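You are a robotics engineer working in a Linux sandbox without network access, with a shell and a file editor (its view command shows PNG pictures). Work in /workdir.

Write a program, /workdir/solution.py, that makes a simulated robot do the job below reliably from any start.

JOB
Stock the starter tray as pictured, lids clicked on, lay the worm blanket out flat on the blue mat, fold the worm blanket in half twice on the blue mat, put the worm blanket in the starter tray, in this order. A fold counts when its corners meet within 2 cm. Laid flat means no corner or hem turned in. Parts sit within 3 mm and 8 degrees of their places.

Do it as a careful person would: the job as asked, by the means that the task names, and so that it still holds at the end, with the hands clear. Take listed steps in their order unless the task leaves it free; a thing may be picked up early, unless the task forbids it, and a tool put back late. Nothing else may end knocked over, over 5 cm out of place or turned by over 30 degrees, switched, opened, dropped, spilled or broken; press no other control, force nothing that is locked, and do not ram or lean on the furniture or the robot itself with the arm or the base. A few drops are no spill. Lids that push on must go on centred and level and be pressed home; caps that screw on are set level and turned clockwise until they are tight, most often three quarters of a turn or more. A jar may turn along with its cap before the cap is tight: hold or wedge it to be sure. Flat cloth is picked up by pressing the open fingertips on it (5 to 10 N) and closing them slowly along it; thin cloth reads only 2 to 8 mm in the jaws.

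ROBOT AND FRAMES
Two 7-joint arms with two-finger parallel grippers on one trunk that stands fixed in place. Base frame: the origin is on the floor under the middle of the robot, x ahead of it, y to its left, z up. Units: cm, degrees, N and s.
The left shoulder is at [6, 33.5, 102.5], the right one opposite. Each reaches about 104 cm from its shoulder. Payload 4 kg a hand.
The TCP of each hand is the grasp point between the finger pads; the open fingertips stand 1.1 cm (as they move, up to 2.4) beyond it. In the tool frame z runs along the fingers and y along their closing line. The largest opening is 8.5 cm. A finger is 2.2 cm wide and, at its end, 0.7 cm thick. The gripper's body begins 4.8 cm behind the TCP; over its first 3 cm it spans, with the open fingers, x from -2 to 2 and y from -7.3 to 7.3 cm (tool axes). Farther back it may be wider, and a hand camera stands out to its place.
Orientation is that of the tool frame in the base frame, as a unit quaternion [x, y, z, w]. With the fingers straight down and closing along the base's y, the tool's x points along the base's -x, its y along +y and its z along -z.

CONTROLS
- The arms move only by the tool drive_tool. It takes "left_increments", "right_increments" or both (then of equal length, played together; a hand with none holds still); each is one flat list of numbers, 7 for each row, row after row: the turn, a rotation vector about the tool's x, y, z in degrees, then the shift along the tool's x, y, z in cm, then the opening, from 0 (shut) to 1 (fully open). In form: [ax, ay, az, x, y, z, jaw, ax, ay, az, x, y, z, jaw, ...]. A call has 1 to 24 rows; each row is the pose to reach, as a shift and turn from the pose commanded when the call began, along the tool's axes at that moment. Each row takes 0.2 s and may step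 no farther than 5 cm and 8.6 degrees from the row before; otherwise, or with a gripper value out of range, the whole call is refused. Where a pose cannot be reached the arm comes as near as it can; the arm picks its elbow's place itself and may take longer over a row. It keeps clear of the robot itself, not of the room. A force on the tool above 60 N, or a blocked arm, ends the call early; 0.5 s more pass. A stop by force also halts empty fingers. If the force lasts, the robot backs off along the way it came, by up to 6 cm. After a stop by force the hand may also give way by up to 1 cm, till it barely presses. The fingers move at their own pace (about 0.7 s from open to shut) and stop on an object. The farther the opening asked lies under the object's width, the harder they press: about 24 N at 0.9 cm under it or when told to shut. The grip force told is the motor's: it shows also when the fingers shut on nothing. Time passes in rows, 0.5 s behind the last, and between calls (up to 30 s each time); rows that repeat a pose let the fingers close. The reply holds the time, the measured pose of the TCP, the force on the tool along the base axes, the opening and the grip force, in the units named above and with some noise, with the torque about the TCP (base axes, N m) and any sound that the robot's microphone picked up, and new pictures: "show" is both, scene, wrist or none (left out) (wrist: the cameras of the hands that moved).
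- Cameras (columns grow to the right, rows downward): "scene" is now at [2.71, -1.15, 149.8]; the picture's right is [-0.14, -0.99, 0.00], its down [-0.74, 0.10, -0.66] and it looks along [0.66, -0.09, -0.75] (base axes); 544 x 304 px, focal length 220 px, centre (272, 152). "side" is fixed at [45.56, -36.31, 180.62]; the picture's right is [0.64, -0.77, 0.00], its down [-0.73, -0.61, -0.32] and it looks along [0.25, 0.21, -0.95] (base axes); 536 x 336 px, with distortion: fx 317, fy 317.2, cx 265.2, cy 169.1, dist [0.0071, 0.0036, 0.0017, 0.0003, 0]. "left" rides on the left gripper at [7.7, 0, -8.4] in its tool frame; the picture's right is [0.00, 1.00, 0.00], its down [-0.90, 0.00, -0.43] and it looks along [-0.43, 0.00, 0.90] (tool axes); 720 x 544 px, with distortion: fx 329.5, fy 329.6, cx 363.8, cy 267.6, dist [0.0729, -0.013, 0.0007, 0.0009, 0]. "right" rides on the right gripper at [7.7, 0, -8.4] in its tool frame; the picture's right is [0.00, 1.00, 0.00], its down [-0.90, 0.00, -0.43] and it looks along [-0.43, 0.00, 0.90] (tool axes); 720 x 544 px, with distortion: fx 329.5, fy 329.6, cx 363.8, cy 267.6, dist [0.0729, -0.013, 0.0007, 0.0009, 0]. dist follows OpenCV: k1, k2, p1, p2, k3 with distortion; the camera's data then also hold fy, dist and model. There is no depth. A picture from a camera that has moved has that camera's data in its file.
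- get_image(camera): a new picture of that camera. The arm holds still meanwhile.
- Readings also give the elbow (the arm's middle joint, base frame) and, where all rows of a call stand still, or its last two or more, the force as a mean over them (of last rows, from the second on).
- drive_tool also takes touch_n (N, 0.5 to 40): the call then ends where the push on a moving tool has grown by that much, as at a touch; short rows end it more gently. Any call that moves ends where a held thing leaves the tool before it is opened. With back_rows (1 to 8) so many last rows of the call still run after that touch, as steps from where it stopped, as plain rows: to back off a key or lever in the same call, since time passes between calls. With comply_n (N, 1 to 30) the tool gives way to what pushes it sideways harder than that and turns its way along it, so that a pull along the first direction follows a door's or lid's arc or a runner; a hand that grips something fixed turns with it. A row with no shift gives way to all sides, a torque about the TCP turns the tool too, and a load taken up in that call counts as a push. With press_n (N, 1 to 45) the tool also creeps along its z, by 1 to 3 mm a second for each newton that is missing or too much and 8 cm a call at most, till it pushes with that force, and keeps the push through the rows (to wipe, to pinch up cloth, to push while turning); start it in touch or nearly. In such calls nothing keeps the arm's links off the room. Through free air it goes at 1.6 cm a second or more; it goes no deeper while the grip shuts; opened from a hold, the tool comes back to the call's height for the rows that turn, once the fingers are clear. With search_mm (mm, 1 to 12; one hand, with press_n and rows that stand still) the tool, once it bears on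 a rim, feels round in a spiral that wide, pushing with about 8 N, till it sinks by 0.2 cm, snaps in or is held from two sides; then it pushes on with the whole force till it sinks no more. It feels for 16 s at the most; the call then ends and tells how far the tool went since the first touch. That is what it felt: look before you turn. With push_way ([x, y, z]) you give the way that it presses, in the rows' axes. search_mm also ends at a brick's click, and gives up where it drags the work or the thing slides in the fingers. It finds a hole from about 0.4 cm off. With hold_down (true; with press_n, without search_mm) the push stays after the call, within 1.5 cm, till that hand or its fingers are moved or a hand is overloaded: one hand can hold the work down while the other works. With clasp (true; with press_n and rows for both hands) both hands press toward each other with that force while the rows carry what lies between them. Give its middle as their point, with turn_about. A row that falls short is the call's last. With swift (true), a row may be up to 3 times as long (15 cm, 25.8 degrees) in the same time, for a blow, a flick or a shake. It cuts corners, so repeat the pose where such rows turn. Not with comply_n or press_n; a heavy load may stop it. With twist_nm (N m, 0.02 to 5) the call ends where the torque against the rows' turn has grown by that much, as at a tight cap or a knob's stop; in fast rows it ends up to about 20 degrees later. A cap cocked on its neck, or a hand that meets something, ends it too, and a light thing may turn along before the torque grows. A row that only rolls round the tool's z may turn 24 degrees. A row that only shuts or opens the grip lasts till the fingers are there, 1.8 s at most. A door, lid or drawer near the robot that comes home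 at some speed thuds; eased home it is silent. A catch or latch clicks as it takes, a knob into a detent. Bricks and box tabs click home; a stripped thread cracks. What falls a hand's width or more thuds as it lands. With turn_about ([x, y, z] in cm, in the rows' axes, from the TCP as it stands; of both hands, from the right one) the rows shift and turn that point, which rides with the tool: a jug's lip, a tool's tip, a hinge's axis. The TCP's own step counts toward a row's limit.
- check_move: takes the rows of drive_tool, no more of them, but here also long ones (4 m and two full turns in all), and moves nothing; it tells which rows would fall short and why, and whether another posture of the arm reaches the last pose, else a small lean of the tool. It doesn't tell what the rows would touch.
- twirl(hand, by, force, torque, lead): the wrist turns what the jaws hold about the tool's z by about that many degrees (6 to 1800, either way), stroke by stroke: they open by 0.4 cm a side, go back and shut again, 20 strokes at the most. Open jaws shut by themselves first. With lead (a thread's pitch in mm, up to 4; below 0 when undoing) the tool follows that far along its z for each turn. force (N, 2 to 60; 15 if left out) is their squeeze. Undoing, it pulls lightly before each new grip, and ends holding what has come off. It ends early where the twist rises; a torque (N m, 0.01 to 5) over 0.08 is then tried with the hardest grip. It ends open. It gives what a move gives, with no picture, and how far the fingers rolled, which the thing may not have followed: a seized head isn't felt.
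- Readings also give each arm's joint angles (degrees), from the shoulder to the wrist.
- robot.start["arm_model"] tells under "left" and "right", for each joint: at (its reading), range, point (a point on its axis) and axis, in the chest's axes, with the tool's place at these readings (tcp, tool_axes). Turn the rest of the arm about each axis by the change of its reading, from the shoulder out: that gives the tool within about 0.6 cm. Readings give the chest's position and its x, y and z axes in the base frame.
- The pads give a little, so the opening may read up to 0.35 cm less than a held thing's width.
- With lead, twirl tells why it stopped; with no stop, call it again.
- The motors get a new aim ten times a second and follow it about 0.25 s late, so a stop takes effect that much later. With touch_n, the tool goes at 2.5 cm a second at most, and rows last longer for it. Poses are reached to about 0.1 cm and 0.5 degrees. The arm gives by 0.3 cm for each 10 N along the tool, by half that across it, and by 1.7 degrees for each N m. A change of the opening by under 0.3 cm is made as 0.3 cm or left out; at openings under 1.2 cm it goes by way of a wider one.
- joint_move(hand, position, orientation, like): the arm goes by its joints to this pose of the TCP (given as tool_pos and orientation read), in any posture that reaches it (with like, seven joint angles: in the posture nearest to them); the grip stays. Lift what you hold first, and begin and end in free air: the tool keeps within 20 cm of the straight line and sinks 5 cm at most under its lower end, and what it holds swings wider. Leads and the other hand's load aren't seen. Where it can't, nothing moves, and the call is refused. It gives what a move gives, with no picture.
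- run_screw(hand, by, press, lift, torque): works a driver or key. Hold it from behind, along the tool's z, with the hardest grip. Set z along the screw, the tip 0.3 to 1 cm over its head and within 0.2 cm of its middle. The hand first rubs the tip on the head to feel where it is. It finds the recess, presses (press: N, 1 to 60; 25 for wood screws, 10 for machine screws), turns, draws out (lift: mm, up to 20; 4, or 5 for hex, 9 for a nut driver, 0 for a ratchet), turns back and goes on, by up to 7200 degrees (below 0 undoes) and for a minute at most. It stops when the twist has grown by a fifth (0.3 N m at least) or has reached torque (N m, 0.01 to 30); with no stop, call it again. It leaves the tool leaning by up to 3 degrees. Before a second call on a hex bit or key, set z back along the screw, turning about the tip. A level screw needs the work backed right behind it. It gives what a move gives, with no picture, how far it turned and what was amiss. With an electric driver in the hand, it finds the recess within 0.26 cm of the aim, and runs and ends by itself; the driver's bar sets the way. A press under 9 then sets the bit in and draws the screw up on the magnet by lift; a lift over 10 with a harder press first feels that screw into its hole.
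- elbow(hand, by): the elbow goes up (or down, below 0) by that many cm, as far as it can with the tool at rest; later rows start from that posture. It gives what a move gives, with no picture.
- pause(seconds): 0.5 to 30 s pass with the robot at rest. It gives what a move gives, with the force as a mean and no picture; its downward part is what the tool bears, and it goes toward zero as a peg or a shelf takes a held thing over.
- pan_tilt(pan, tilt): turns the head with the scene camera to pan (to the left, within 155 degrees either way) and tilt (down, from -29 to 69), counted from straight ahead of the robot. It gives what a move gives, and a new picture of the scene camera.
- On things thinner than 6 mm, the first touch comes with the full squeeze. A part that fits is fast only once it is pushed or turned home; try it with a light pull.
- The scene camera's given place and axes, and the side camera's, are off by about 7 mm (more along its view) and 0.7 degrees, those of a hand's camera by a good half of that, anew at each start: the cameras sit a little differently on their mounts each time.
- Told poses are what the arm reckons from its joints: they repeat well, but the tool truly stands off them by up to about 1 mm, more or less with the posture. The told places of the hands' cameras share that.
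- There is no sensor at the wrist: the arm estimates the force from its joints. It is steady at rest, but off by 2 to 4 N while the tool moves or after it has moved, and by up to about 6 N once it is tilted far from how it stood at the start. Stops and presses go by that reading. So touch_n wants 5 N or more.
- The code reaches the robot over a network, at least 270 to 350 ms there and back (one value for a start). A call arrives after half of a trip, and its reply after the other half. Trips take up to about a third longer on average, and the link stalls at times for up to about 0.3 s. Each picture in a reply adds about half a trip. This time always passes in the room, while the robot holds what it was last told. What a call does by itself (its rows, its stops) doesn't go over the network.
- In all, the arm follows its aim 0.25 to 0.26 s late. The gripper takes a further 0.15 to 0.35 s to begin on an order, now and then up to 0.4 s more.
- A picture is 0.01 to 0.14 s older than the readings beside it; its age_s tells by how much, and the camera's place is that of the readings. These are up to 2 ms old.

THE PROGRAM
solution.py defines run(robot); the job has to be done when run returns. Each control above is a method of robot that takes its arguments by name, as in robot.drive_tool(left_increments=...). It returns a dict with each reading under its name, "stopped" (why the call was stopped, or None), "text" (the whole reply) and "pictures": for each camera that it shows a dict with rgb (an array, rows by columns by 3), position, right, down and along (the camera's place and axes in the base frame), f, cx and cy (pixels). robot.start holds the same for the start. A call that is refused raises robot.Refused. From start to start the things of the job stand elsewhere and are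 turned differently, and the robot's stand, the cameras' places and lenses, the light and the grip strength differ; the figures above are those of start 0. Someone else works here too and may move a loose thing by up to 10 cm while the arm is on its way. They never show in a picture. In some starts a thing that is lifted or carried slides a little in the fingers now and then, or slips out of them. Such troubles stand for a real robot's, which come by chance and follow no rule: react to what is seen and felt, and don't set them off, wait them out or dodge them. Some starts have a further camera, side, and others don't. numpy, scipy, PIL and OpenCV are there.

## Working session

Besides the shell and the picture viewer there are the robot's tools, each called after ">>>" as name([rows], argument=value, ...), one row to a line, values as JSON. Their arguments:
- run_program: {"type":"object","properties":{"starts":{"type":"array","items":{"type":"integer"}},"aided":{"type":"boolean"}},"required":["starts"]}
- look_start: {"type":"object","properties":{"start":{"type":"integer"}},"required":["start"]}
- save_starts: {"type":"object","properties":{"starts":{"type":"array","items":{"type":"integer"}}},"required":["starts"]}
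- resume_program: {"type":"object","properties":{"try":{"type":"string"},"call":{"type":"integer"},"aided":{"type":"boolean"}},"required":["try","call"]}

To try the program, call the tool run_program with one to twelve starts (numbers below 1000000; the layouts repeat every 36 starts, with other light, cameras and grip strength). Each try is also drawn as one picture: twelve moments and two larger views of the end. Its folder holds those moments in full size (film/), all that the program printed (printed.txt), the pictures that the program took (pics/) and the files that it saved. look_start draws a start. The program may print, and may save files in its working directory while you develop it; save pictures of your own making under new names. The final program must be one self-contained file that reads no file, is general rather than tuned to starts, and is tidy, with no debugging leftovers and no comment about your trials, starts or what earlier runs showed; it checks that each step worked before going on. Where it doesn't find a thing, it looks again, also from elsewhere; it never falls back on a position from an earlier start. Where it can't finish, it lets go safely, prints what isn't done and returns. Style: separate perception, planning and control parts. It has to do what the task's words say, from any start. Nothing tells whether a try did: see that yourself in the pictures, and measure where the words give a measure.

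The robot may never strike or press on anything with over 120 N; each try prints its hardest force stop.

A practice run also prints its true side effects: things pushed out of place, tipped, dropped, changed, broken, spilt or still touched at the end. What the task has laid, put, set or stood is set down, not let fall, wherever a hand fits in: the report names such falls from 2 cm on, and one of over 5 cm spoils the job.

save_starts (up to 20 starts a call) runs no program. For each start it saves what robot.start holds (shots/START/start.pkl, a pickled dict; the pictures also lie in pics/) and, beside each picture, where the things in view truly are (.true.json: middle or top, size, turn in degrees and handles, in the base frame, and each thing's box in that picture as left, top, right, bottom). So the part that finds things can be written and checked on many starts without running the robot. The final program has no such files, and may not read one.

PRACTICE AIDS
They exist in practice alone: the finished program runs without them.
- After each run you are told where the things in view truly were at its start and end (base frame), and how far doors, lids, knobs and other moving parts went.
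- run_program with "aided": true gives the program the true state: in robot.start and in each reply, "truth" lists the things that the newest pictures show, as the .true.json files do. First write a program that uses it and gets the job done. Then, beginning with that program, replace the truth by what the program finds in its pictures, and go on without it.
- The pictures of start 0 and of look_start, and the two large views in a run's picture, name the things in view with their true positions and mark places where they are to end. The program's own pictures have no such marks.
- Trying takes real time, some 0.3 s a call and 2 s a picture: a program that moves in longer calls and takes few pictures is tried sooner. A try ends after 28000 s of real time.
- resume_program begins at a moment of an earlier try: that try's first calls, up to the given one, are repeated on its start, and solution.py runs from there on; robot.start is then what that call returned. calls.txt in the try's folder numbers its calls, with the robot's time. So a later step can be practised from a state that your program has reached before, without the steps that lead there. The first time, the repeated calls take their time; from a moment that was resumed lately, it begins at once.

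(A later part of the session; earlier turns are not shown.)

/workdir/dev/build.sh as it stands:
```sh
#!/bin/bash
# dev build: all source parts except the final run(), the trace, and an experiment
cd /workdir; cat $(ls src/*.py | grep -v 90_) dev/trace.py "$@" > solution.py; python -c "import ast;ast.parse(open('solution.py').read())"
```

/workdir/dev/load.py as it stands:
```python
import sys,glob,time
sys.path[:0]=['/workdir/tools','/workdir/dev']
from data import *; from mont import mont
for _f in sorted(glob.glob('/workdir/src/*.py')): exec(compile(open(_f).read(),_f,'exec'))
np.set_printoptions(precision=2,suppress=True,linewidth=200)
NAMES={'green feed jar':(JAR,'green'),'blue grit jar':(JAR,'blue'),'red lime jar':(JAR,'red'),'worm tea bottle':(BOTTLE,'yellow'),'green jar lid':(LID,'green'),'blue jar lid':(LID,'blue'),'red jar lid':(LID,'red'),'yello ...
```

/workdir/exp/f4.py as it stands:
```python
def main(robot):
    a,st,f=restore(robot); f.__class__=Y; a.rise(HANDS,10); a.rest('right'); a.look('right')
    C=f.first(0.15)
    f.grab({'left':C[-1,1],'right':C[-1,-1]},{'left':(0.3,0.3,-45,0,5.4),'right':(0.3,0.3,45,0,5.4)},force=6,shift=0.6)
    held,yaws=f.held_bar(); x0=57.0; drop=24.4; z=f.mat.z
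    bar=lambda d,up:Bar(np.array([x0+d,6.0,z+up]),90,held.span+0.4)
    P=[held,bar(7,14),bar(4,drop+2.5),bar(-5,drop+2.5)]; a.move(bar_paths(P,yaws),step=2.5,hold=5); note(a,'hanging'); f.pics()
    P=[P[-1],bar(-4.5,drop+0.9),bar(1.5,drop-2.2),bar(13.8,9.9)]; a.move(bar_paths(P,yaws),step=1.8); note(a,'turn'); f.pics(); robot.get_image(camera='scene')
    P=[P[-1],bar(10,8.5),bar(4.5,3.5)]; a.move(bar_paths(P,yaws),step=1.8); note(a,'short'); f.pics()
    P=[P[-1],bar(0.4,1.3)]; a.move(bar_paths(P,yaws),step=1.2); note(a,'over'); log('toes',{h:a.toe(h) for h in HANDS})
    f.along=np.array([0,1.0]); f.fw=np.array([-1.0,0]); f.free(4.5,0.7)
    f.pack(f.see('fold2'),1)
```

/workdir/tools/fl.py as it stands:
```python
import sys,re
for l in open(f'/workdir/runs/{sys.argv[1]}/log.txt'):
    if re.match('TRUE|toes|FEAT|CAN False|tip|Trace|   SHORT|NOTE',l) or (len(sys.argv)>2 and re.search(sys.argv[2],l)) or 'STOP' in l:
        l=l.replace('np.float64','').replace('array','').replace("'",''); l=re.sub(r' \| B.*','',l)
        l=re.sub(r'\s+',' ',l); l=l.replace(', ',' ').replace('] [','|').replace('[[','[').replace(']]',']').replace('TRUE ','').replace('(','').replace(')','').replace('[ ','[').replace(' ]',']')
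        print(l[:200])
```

>>> resume_program(try="runs/014_start0", call=251, aided=true)

```text
start 0: the program ran to its end; ended at 661 s after 71 calls; force stops 0; side effects: none; picture: runs/019_start0/film.png
truly, at the start (base frame, cm): green feed jar middle [62.9, -15.8, 76.7], turned -85.0 degrees; blue grit jar middle [63.0, -23.9, 76.7], turned -110.0 degrees; red lime jar middle [62.4, -34.8, 76.7], turned -53.0 degrees; worm tea bottle middle [55.7, -34.5, 78.2], turned 18.0 degrees; green jar lid middle [56.0, -26.8, 74.7], turned -94.0 degrees; blue jar lid middle [58.3, -41.3, 74.7], turned -87.0 degrees; red jar lid middle [56.0, -19.4, 74.7], turned -64.0 degrees; yellow bottle cap middle [57.1, -13.7, 74.8], turned -80.0 degrees; worm blanket middle [67.0, 6.8, 76.3], its own corners [[65.1, 10.3, 74.3], [60.9, -3.6, 75.1], [66.4, 13.2, 79.0], [67.2, 19.8, 74.3]], 23% lying open; blue mat top [71.5, 9.5, 74.2], turned -90.0 degrees; starter tray top [78.0, -26.3, 74.4], turned -90.0 degrees; red bug viewer middle [57.5, 36.0, 76.0], turned -90.0 degrees; yellow bug viewer middle [57.5, 44.5, 76.0], turned -90.0 degrees; green t-shirt middle [76.2, 41.9, 76.6], its own corners (two of the hem, then the upper outer ends) [[78.0, 41.1, 74.1], [74.6, 47.0, 74.1], [72.4, 50.6, 74.5], [82.8, 34.6, 74.1]], the middle of its top edge [76.2, 53.4, 74.1], 23% lying open; starter tray middle [78.0, -29.5, 75.5], turned -90.0 degrees
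truly, at the end (base frame, cm): green feed jar middle [85.8, -42.8, 77.1], turned -70.0 degrees; blue grit jar middle [63.0, -23.9, 76.7], turned -110.0 degrees; red lime jar middle [62.4, -34.8, 76.7], turned -53.0 degrees; worm tea bottle middle [55.7, -34.5, 78.2], turned 18.0 degrees; green jar lid middle [56.0, -26.8, 74.7], turned -94.0 degrees; blue jar lid middle [58.3, -41.3, 74.7], turned -87.0 degrees; red jar lid middle [56.0, -19.4, 74.7], turned -64.0 degrees; yellow bottle cap middle [57.1, -13.7, 74.8], turned -80.0 degrees; worm blanket middle [76.8, -28.1, 75.8], its own corners [[71.3, -14.8, 74.5], [73.7, -34.4, 74.5], [80.1, -33.3, 74.5], [82.1, -29.3, 74.5]], 23% lying open; blue mat top [71.5, 9.5, 74.2], turned -90.0 degrees; starter tray top [78.0, -26.3, 74.4], turned -90.0 degrees; starter tray middle [78.1, -29.5, 75.5], turned -90.0 degrees; red bug viewer middle [57.5, 36.0, 76.0], turned -90.0 degrees; yellow bug viewer middle [57.5, 44.5, 76.0], turned -90.0 degrees; starter kit leaflet middle [103.4, -29.5, 87.3], turned -90.0 degrees; green t-shirt middle [76.2, 41.9, 76.6], its own corners (two of the hem, then the upper outer ends) [[78.0, 41.1, 74.1], [74.6, 47.0, 74.1], [72.4, 50.6, 74.5], [82.8, 34.6, 74.1]], the middle of its top edge [76.2, 53.4, 74.1], 23% lying open
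```

```bash
cd /workdir; python tools/fl.py 019_start0; python tools/sp.py 019_start0 8,9,10,11,12,14,15,16,17,19,20,21,23,24,25 4 0.68 110,610,0,420; dev/build.sh exp/f0.py exp/f2b.py exp/f4.py
```

```text
start [54.3 27.7 74.7|55.4 -8.3 74.3|80.7 -9.8 74.7|79.5 27.4 74.7] open 0.92 top 76.0 dist [36.0 25.3 37.2 25.2 45.9 43.1] 
FEAT start cover 0.98 {-1 1: [54.5 27.2] -1 -1: [54.8 -8.7] 1 -1: [80.7 -9.7] 1 1: [79.6 27.1]} flaw [4.3 1.4 1.8 2.2] 
CAN False 
pinched [53.5 26.1 74.7|54.9 -7.6 74.6|81.3 -8.2 74.6|80.3 26.4 74.3] open 0.89 top 76.7 dist [33.7 26.4 34.6 26.8 44.2 42.4] 
toes {left: [78.13 9.32] right: [55.64 9.82]} {left: [78.46 9.29 74.86] -1 0.23 right: [55.35 9.8  74.77] -1 0.21} 
hanging [55.0 19.9 76.8|56.5 19.0 76.3|83.2 17.9 75.9|81.9 18.7 76.1] open 0.09 top 94.5 dist [1.8 26.7 1.5 26.9 28.3 25.4] 
toes {left: [80.17 19.26 93.15] 0 0.23 right: [56.86 19.34 93.12] 0 0.21} 
laid [55.0 14.1 75.1|56.1 14.4 74.3|83.8 14.4 74.3|82.5 15.4 74.4] open 0.48 top 76.8 dist [1.4 27.7 1.6 27.5 28.8 26.4] 
opened [55.0 14.1 75.1|56.1 14.4 74.3|83.8 14.4 74.3|82.4 15.4 74.5] open 0.5 top 76.3 dist [1.4 27.7 1.7 27.4 28.8 26.3] 
released [55.0 14.1 75.1|56.1 14.4 74.3|83.8 14.4 74.3|82.4 15.4 74.5] open 0.5 top 76.3 dist [1.4 27.7 1.7 27.4 28.8 26.3] 
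fold1 [55.0 14.1 75.1|56.1 14.4 74.3|83.8 14.4 74.3|82.4 15.4 74.5] open 0.5 top 76.3 dist [1.4 27.7 1.7 27.4 28.8 26.3] 
FEAT fold1 cover 0.52 {1 1: [83.4 14.2] -1 1: [55.0 13.8] -1 -1: [56.4 -3.2] 1 -1: [83.6 -3.5]} flaw [5.8 1.6 1.5 0.5] 
NOTE edge [1.3200000000000034 1.3400000000000034 1.3200000000000034 1.3200000000000034 1.2800000000000034] 
 SHORT right 0.8 [0.6 74.0 -46.3 48.2 22.6 60.3 67.4] 
pinched [56.8 14.3 75.1|56.7 14.4 74.9|83.8 13.7 74.3|80.9 15.1 74.4] open 0.45 top 77.7 dist [0.2 27.1 3.2 24.1 27.0 24.2] 
toes {left: [69.16 15.14] right: [69.93 -2.57]} {left: [69.15 15.1  74.88] -88 0.21 right: [69.99 -2.61 74.54] 92 0.67} 
hanging [50.9 15.5 75.5|62.2 7.6 74.3|62.4 8.4 74.4|52.8 13.6 76.1] open 0.15 top 89.5 dist [13.8 0.8 11.0 2.8 13.6 11.3] 
toes {left: [53.02 15.93 87.73] -90 0.21 right: [52.97 -2.09 87.72] 90 0.27} 
laid [57.0 15.7 75.6|62.3 7.6 74.3|62.6 8.3 74.3|59.3 13.9 75.2] open 0.24 top 77.8 dist [9.8 0.8 6.6 2.9 9.4 7.0] 
opened [57.4 15.9 75.5|62.2 7.6 74.3|62.6 8.3 74.3|59.2 14.3 75.0] open 0.27 top 77.6 dist [9.7 0.8 6.9 2.5 9.3 7.4] 
released [57.4 16.0 75.6|62.2 7.6 74.3|62.6 8.3 74.3|59.2 14.3 75.0] open 0.27 top 77.6 dist [9.8 0.8 6.9 2.5 9.4 7.4] 
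fold2 [57.4 16.0 75.6|62.2 7.6 74.3|62.6 8.3 74.3|59.2 14.3 75.0] open 0.27 top 77.6 dist [9.8 0.8 6.9 2.5 9.4 7.4] 
FEAT fold2 cover 0.28 {1 1: [70.5 15.6] -1 1: [57.3 15.8] -1 -1: [57.7 -5.5] 1 -1: [70.1 -2.7]} flaw [0.5 2.6 5.1 3.3] 
tip left [57.29 15.84|56.64 16.61] 
tip right [57.68 -5.55|56.98 -5.97] 
pinched [57.3 15.1 75.6|62.2 7.6 74.3|62.6 8.3 74.3|59.8 12.9 75.5] open 0.24 top 78.7 dist [9.1 0.8 5.5 3.3 8.7 5.9] 
toes {left: [57.2  15.16 74.6] -45 right: [57.5  -4.49 74.38] 45} 
hanging [84.4 -15.8 92.3|88.3 -34.6 83.8|89.0 -33.1 82.1|82.7 -28.4 79.8] open 0.14 top 96.3 dist [21.0 2.4 8.2 17.8 20.6 9.3] 
toes {left: [84.93 -16.14 91.61] -40 0.23 right: [85.08 -35.55 91.45] 38 0.36} 
laid [71.0 -15.4 76.5|73.7 -34.4 74.5|80.0 -33.3 74.5|82.1 -29.4 74.5] open 0.21 top 80.4 dist [19.3 6.4 4.4 18.0 20.1 9.8] 
opened [71.3 -14.9 74.5|73.7 -34.4 74.5|80.1 -33.3 74.5|82.1 -29.3 74.5] open 0.23 top 78.4 dist [19.6 6.5 4.5 18.0 20.4 9.8] 
released [71.3 -14.8 74.5|73.7 -34.4 74.5|80.1 -33.3 74.5|82.1 -29.3 74.5] open 0.23 top 78.4 dist [19.7 6.5 4.5 18.1 20.5 9.8] 
END [71.3 -14.8 74.5|73.7 -34.4 74.5|80.1 -33.3 74.5|82.1 -29.3 74.5] open 0.23 top 78.4 dist [19.7 6.5 4.5 18.1 20.5 9.8] 
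```

View /workdir/v/a.png

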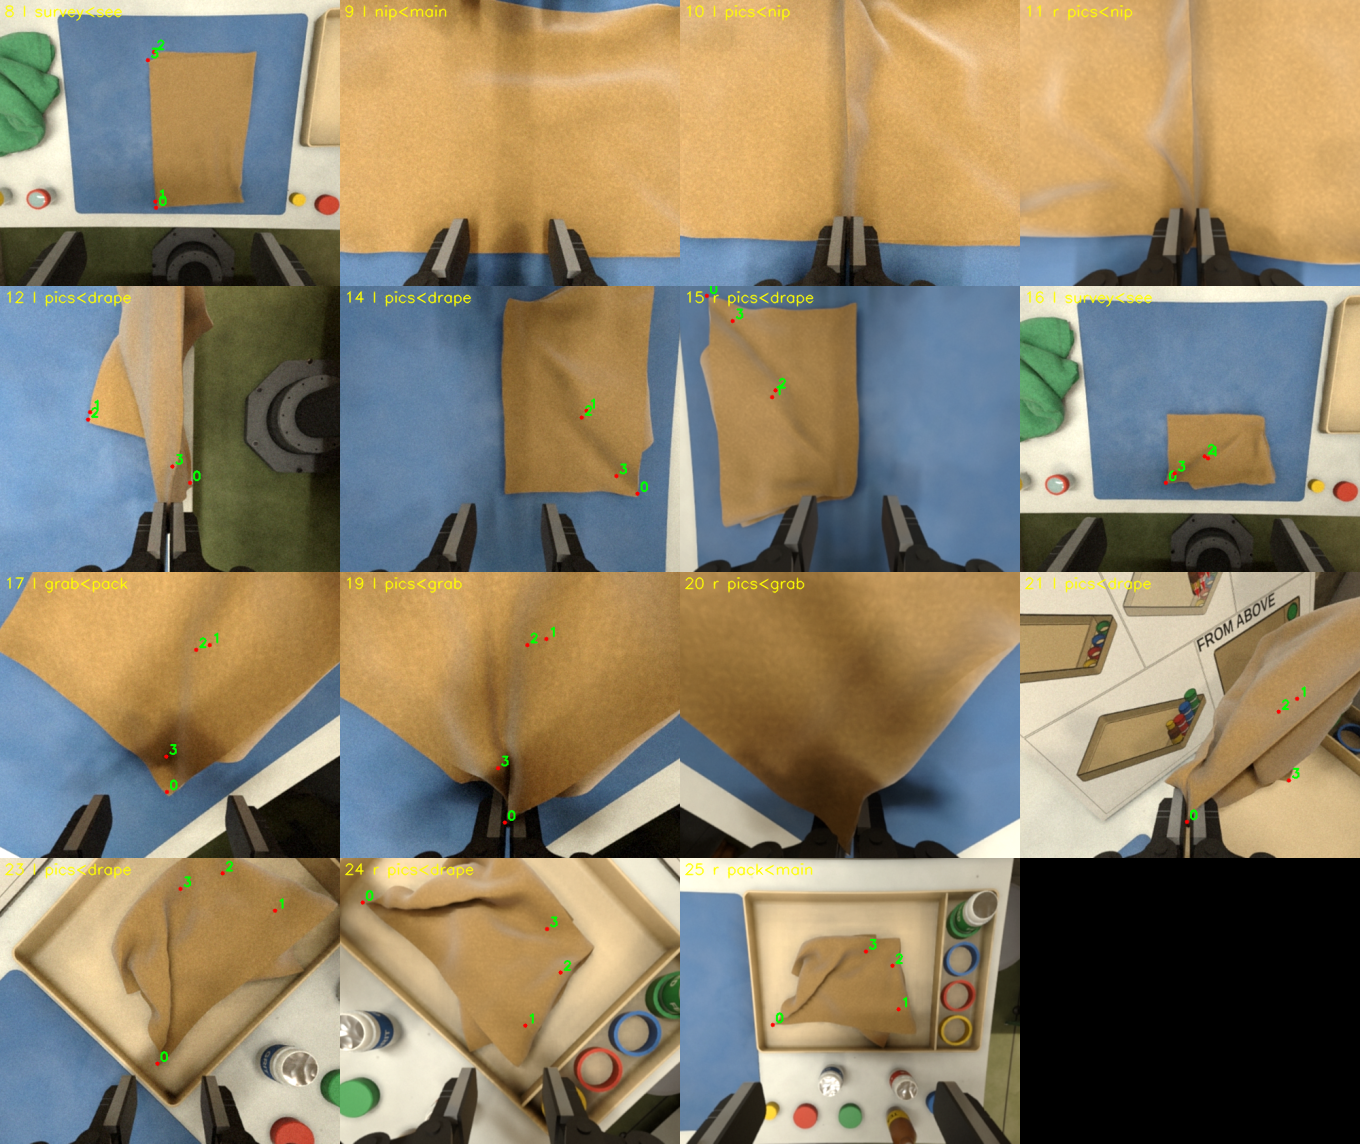

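```bash
cd /workdir && ls && wc -l src/* exp/f0.py exp/f2b.py exp/f4.py && cat exp/f4.py
```

```text
dev
exp
pics
runs
shots
solution.py
src
start0
tools
v
   71 src/00_head.py
   85 src/10_camera.py
  190 src/20_parts.py
  186 src/30_cloth.py
  110 src/40_plan.py
  181 src/45_plan_cloth.py
  112 src/50_control.py
  234 src/60_stock.py
  162 src/70_blanket.py
   65 exp/f0.py
   40 exp/f2b.py
   12 exp/f4.py
 1448 total
def main(robot):
    a,st,f=restore(robot); f.__class__=Y; a.rise(HANDS,10); a.rest('right'); a.look('right')
    C=f.first(0.15)
    f.grab({'left':C[-1,1],'right':C[-1,-1]},{'left':(0.3,0.3,-45,0,5.4),'right':(0.3,0.3,45,0,5.4)},force=6,shift=0.6)
    held,yaws=f.held_bar(); x0=57.0; drop=24.4; z=f.mat.z
    bar=lambda d,up:Bar(np.array([x0+d,6.0,z+up]),90,held.span+0.4)
    P=[held,bar(7,14),bar(4,drop+2.5),bar(-5,drop+2.5)]; a.move(bar_paths(P,yaws),step=2.5,hold=5); note(a,'hanging'); f.pics()
    P=[P[-1],bar(-4.5,drop+0.9),bar(1.5,drop-2.2),bar(13.8,9.9)]; a.move(bar_paths(P,yaws),step=1.8); note(a,'turn'); f.pics(); robot.get_image(camera='scene')
    P=[P[-1],bar(10,8.5),bar(4.5,3.5)]; a.move(bar_paths(P,yaws),step=1.8); note(a,'short'); f.pics()
    P=[P[-1],bar(0.4,1.3)]; a.move(bar_paths(P,yaws),step=1.2); note(a,'over'); log('toes',{h:a.toe(h) for h in HANDS})
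    f.along=np.array([0,1.0]); f.fw=np.array([-1.0,0]); f.free(4.5,0.7)
    f.pack(f.see('fold2'),1)
```

>>> resume_program(try="runs/014_start0", call=251, aided=true)

```text
start 0: the program ran to its end; ended at 660 s after 78 calls; force stops 0; side effects: none; picture: runs/020_start0/film.png
truly, at the start (base frame, cm): green feed jar middle [62.9, -15.8, 76.7], turned -85.0 degrees; blue grit jar middle [63.0, -23.9, 76.7], turned -110.0 degrees; red lime jar middle [62.4, -34.8, 76.7], turned -53.0 degrees; worm tea bottle middle [55.7, -34.5, 78.2], turned 18.0 degrees; green jar lid middle [56.0, -26.8, 74.7], turned -94.0 degrees; blue jar lid middle [58.3, -41.3, 74.7], turned -87.0 degrees; red jar lid middle [56.0, -19.4, 74.7], turned -64.0 degrees; yellow bottle cap middle [57.1, -13.7, 74.8], turned -80.0 degrees; worm blanket middle [67.0, 6.8, 76.3], its own corners [[65.1, 10.3, 74.3], [60.9, -3.6, 75.1], [66.4, 13.2, 79.0], [67.2, 19.8, 74.3]], 23% lying open; blue mat top [71.5, 9.5, 74.2], turned -90.0 degrees; starter tray top [78.0, -26.3, 74.4], turned -90.0 degrees; red bug viewer middle [57.5, 36.0, 76.0], turned -90.0 degrees; yellow bug viewer middle [57.5, 44.5, 76.0], turned -90.0 degrees; green t-shirt middle [76.2, 41.9, 76.6], its own corners (two of the hem, then the upper outer ends) [[78.0, 41.1, 74.1], [74.6, 47.0, 74.1], [72.4, 50.6, 74.5], [82.8, 34.6, 74.1]], the middle of its top edge [76.2, 53.4, 74.1], 23% lying open; starter tray middle [78.0, -29.5, 75.5], turned -90.0 degrees
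truly, at the end (base frame, cm): green feed jar middle [85.8, -42.8, 77.1], turned -70.0 degrees; blue grit jar middle [63.0, -23.9, 76.7], turned -110.0 degrees; red lime jar middle [62.4, -34.8, 76.7], turned -53.0 degrees; worm tea bottle middle [55.7, -34.5, 78.2], turned 18.0 degrees; green jar lid middle [56.0, -26.8, 74.7], turned -94.0 degrees; blue jar lid middle [58.3, -41.3, 74.7], turned -87.0 degrees; red jar lid middle [56.0, -19.4, 74.7], turned -64.0 degrees; yellow bottle cap middle [57.1, -13.7, 74.8], turned -80.0 degrees; worm blanket middle [77.3, -26.0, 75.6], its own corners [[70.0, -16.6, 75.6], [71.3, -18.2, 74.5], [70.3, -18.2, 75.0], [79.3, -25.8, 74.5]], 24% lying open; blue mat top [71.5, 9.5, 74.2], turned -90.0 degrees; starter tray top [78.1, -26.3, 74.4], turned -90.0 degrees; starter tray middle [78.1, -29.5, 75.5], turned -90.0 degrees; red bug viewer middle [57.5, 36.0, 76.0], turned -90.0 degrees; yellow bug viewer middle [57.5, 44.5, 76.0], turned -90.0 degrees; starter kit leaflet middle [103.4, -29.5, 87.3], turned -90.0 degrees; green t-shirt middle [76.2, 41.9, 76.6], its own corners (two of the hem, then the upper outer ends) [[78.0, 41.1, 74.1], [74.6, 47.0, 74.1], [72.4, 50.6, 74.5], [82.8, 34.6, 74.1]], the middle of its top edge [76.2, 53.4, 74.1], 23% lying open
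```

```bash
cd /workdir && python tools/fl.py 020_start0; ls runs/020_start0 runs/020_start0/pics | head -100; cat tools/sp.py tools/fl.py
```

```text
start [54.3 27.7 74.7|55.4 -8.3 74.3|80.7 -9.8 74.7|79.5 27.4 74.7] open 0.92 top 76.0 dist [36.0 25.3 37.2 25.2 45.9 43.1] 
FEAT start cover 0.98 {-1 1: [54.4 27.1] -1 -1: [54.8 -8.7] 1 -1: [80.5 -9.8] 1 1: [79.5 27.1]} flaw [4.4 1.6 1.5 2.3] 
CAN False 
 SHORT left 10.9 [0.7 85.3 -111.2 57.9 120.6 93.8 -51.5] 
 SHORT right 12.7 [30.1 49.2 -23.1 57.9 22.8 71.9 -52.7] 
pinched [53.8 26.3 74.7|54.8 -7.2 74.5|81.3 -7.8 74.6|80.3 26.2 74.3] open 0.88 top 75.9 dist [33.5 26.5 34.0 26.5 43.8 42.0] 
toes {left: [77.99 8.86] right: [55.6  9.37]} {left: [78.34 8.76 74.91] -1 0.17 right: [55.2  9.35 74.68] -1 0.23} 
hanging [55.8 20.3 76.2|56.7 18.5 76.4|82.7 17.7 76.1|82.3 19.0 76.3] open 0.08 top 94.8 dist [2.0 26.0 1.4 26.5 27.0 25.6] 
toes {left: [80.16 19.3  92.96] 0 0.17 right: [56.78 19.36 93.05] 0 0.23} 
laid [56.1 15.2 75.3|56.6 14.5 74.7|84.0 13.6 74.3|83.3 15.2 74.3] open 0.48 top 77.0 dist [1.0 27.4 1.7 27.2 28.0 26.7] 
opened [56.2 15.2 75.3|56.6 14.5 74.8|84.0 13.6 74.3|83.3 15.0 74.4] open 0.5 top 76.1 dist [0.9 27.4 1.6 27.1 27.9 26.7] 
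released [56.2 15.2 75.3|56.6 14.5 74.8|84.0 13.6 74.3|83.3 15.0 74.4] open 0.5 top 76.1 dist [0.9 27.4 1.6 27.1 27.9 26.7] 
fold1 [56.2 15.2 75.3|56.6 14.5 74.8|84.0 13.6 74.3|83.3 15.0 74.4] open 0.5 top 76.1 dist [0.9 27.4 1.6 27.1 27.9 26.7] 
FEAT fold1 cover 0.53 {-1 1: [56.1 15.0] -1 -1: [56.2 -1.9] 1 -1: [83.4 -3.3] 1 1: [83.1 14.7]} flaw [0.7 5.8 4.1 3.5] 
tip left [56.09 15.04|55.58 15.65] 
tip right [56.23 -1.9 |56.14 -2.24] 
pinched [56.1 14.2 75.3|56.7 13.4 75.3|83.5 13.4 74.3|82.2 14.8 74.5] open 0.45 top 77.0 dist [1.0 26.8 1.9 26.1 27.4 25.6] 
toes {left: [55.76 14.52 74.47] -46 right: [56.87 -1.34 74.67] 43} 
 SHORT left 1.4 [-23.0 61.8 -110.3 88.5 68.8 92.5 -24.6] 
 SHORT right 1.6 [12.9 25.2 -34.6 83.8 19.9 56.8 -9.6] 
hanging [52.7 12.8 102.3|53.2 12.1 102.5|52.6 13.4 76.7|52.2 14.2 79.8] open 0.08 top 104.7 dist [0.9 25.8 3.2 22.5 25.6 22.8] 
turn [70.8 13.7 85.2|71.3 12.9 85.4|56.1 12.7 74.4|62.5 15.2 75.3] open 0.32 top 87.0 dist [1.0 18.8 6.9 13.0 18.3 13.6] 
short [61.7 13.9 78.9|62.2 13.2 79.1|56.1 12.7 74.4|62.5 15.2 75.3] open 0.28 top 80.7 dist [0.9 7.7 6.9 3.9 7.3 4.3] 
over [57.4 13.9 76.6|57.9 13.2 76.8|56.1 12.7 74.4|62.5 15.2 75.3] open 0.26 top 78.4 dist [0.9 3.0 6.9 5.4 2.8 5.2] 
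toes {left: [57.27 14.07 75.6] right: [57.41 -2.09 75.65]} 
opened [56.6 13.5 76.6|56.8 13.1 74.5|56.0 12.6 74.3|62.5 15.2 75.3] open 0.26 top 77.8 dist [2.1 1.0 7.1 6.3 2.5 6.1] 
released [56.3 13.7 74.9|56.8 13.2 74.4|56.0 12.6 74.3|62.5 15.2 75.3] open 0.26 top 77.9 dist [0.9 1.0 7.1 6.4 1.3 6.1] 
fold2 [56.3 13.7 74.9|56.8 13.2 74.4|56.0 12.6 74.3|62.5 15.2 75.3] open 0.26 top 77.9 dist [0.9 1.0 7.1 6.4 1.3 6.1] 
FEAT fold2 cover 0.27 {-1 1: [56.3 13.1] -1 -1: [56.5 -3.0] 1 -1: [69.2 -4.8] 1 1: [71.5 13.5]} flaw [1.2 2.1 4.3 1.1] 
tip left [56.29 13.14|55.84 13.66] 
tip right [56.49 -3.03|55.72 -3.45] 
pinched [56.6 13.1 75.9|57.3 12.5 74.6|56.8 12.7 75.5|62.5 15.2 75.3] open 0.23 top 78.4 dist [1.6 1.0 6.2 6.3 0.6 5.9] 
toes {left: [56.69 12.98 74.59] -44 right: [56.25 -2.76 74.41] 44} 
 SHORT left 3.6 [8.3 73.8 -92.3 49.3 87.6 85.7 -13.7] 
 SHORT right 2.7 [0.6 49.9 -32.7 56.8 21.6 63.3 19.6] 
hanging [84.0 -17.7 92.3|85.3 -18.6 92.1|84.4 -18.1 92.3|81.4 -25.0 79.4] open 0.13 top 96.4 dist [1.6 1.0 14.9 15.0 0.6 14.7] 
toes {left: [84.84 -18.38 91.54] -39 0.36 right: [85.16 -33.47 91.42] 40 0.32} 
laid [70.8 -17.2 76.8|71.8 -18.0 75.9|71.0 -17.6 76.6|79.3 -25.8 74.5] open 0.2 top 80.1 dist [1.6 1.1 11.9 12.3 0.5 10.9] 
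opened [70.0 -16.6 75.6|71.3 -18.2 74.5|70.3 -18.2 75.0|79.3 -25.8 74.5] open 0.24 top 77.9 dist [2.3 1.1 11.8 13.1 1.7 11.0] 
released [70.0 -16.6 75.6|71.3 -18.2 74.5|70.3 -18.2 75.0|79.3 -25.8 74.5] open 0.24 top 78.0 dist [2.3 1.1 11.8 13.1 1.7 11.0] 
END [70.0 -16.6 75.6|71.3 -18.2 74.5|70.3 -18.2 75.0|79.3 -25.8 74.5] open 0.24 top 78.0 dist [2.3 1.1 11.8 13.1 1.7 11.0] 
runs/020_start0:
calls.txt
film
film.png
log.txt
meta003.pkl
meta006.pkl
meta013.pkl
meta014.pkl
meta017.pkl
meta018.pkl
meta022.pkl
meta023.pkl
meta026.pkl
meta029.pkl
meta030.pkl
meta035.pkl
meta036.pkl
meta038.pkl
meta039.pkl
meta041.pkl
meta042.pkl
meta044.pkl
meta045.pkl
meta049.pkl
meta050.pkl
meta053.pkl
meta056.pkl
meta057.pkl
meta062.pkl
meta063.pkl
meta067.pkl
meta068.pkl
meta072.pkl
meta073.pkl
meta077.pkl
pics
printed.txt
solution.py

runs/020_start0/pics:
299_right.json
299_right.png
302_left.json
302_left.png
310_left.json
310_left.png
311_right.json
311_right.png
314_left.json
314_left.png
315_right.json
315_right.png
319_left.json
319_left.png
320_right.json
320_right.png
323_left.json
323_left.png
326_left.json
326_left.png
327_right.json
327_right.png
333_left.json
333_left.png
334_right.json
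334_right.png
336_left.json
336_left.png
337_right.json
337_right.png
339_left.json
339_left.png
340_right.json
340_right.png
341_scene.json
341_scene.png
343_left.json
343_left.png
344_right.json
344_right.png
348_left.json
348_left.png
349_right.json
349_right.png
352_left.json
352_left.png
355_left.json
355_left.png
356_right.json
356_right.png
361_left.json
361_left.png
362_right.json
362_right.png
367_left.json
367_left.png
368_right.json
368_right.png
372_left.json
# sp.py RUN_startS indices cols scale [crop] -> v/a.png: the pictures a resumed try took itself, true corners marked
exec(open('/workdir/dev/load.py').read())
import os
r='/workdir/runs/'+sys.argv[1]; mf=sorted(glob.glob(r+'/meta*.pkl'),key=lambda f:int(f.split('meta')[-1][:-4]))
fs=sorted(f for f in glob.glob(r+'/pics/*.png') if not os.path.basename(f).startswith('000_'))[-len(mf):]
idx=eval(f'list(range(len(mf)))[{sys.argv[2]}]') if ':' in sys.argv[2] else [int(i) for i in sys.argv[2].split(',')]
crop=[int(x) for x in sys.argv[5].split(',')] if len(sys.argv)>5 else None
ims=[];lab=[]
for i in idx:
    m=pickle.load(open(mf[i],'rb')); d=picture(fs[i]); v=View(d,m['mount'][m['cam']]); im=d['rgb'][:,:,::-1].copy()
    im=np.clip(im.astype(float)*min(1.6,230/np.percentile(im,95)),0,255).astype(np.uint8)
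    for t in m['truth'] or []:
        if t['name']=='worm blanket':
            for j,c in enumerate(t['own_corners']):
                u=v.project(np.array(c)).astype(int); cv2.circle(im,tuple(u),3,(0,0,255),-1); cv2.putText(im,str(j),tuple(u+[4,-4]),0,0.6,(0,255,0),2)
    ims.append(im if crop is None else im[crop[2]:crop[3],crop[0]:crop[1]]); lab.append(f"{i} {m['cam'][0]} {'<'.join(w.split(':')[0] for w in m['who'].split('<')[:2])}")
cv2.imwrite('v/a.png',mont(ims,int(sys.argv[3]),float(sys.argv[4]),lab))
import sys,re
for l in open(f'/workdir/runs/{sys.argv[1]}/log.txt'):
    if re.match('TRUE|toes|FEAT|CAN False|tip|Trace|   SHORT|NOTE',l) or (len(sys.argv)>2 and re.search(sys.argv[2],l)) or 'STOP' in l:
        l=l.replace('np.float64','').replace('array','').replace("'",''); l=re.sub(r' \| B.*','',l)
        l=re.sub(r'\s+',' ',l); l=l.replace(', ',' ').replace('] [','|').replace('[[','[').replace(']]',']').replace('TRUE ','').replace('(','').replace(')','').replace('[ ','[').replace(' ]',']')
        print(l[:200])
```

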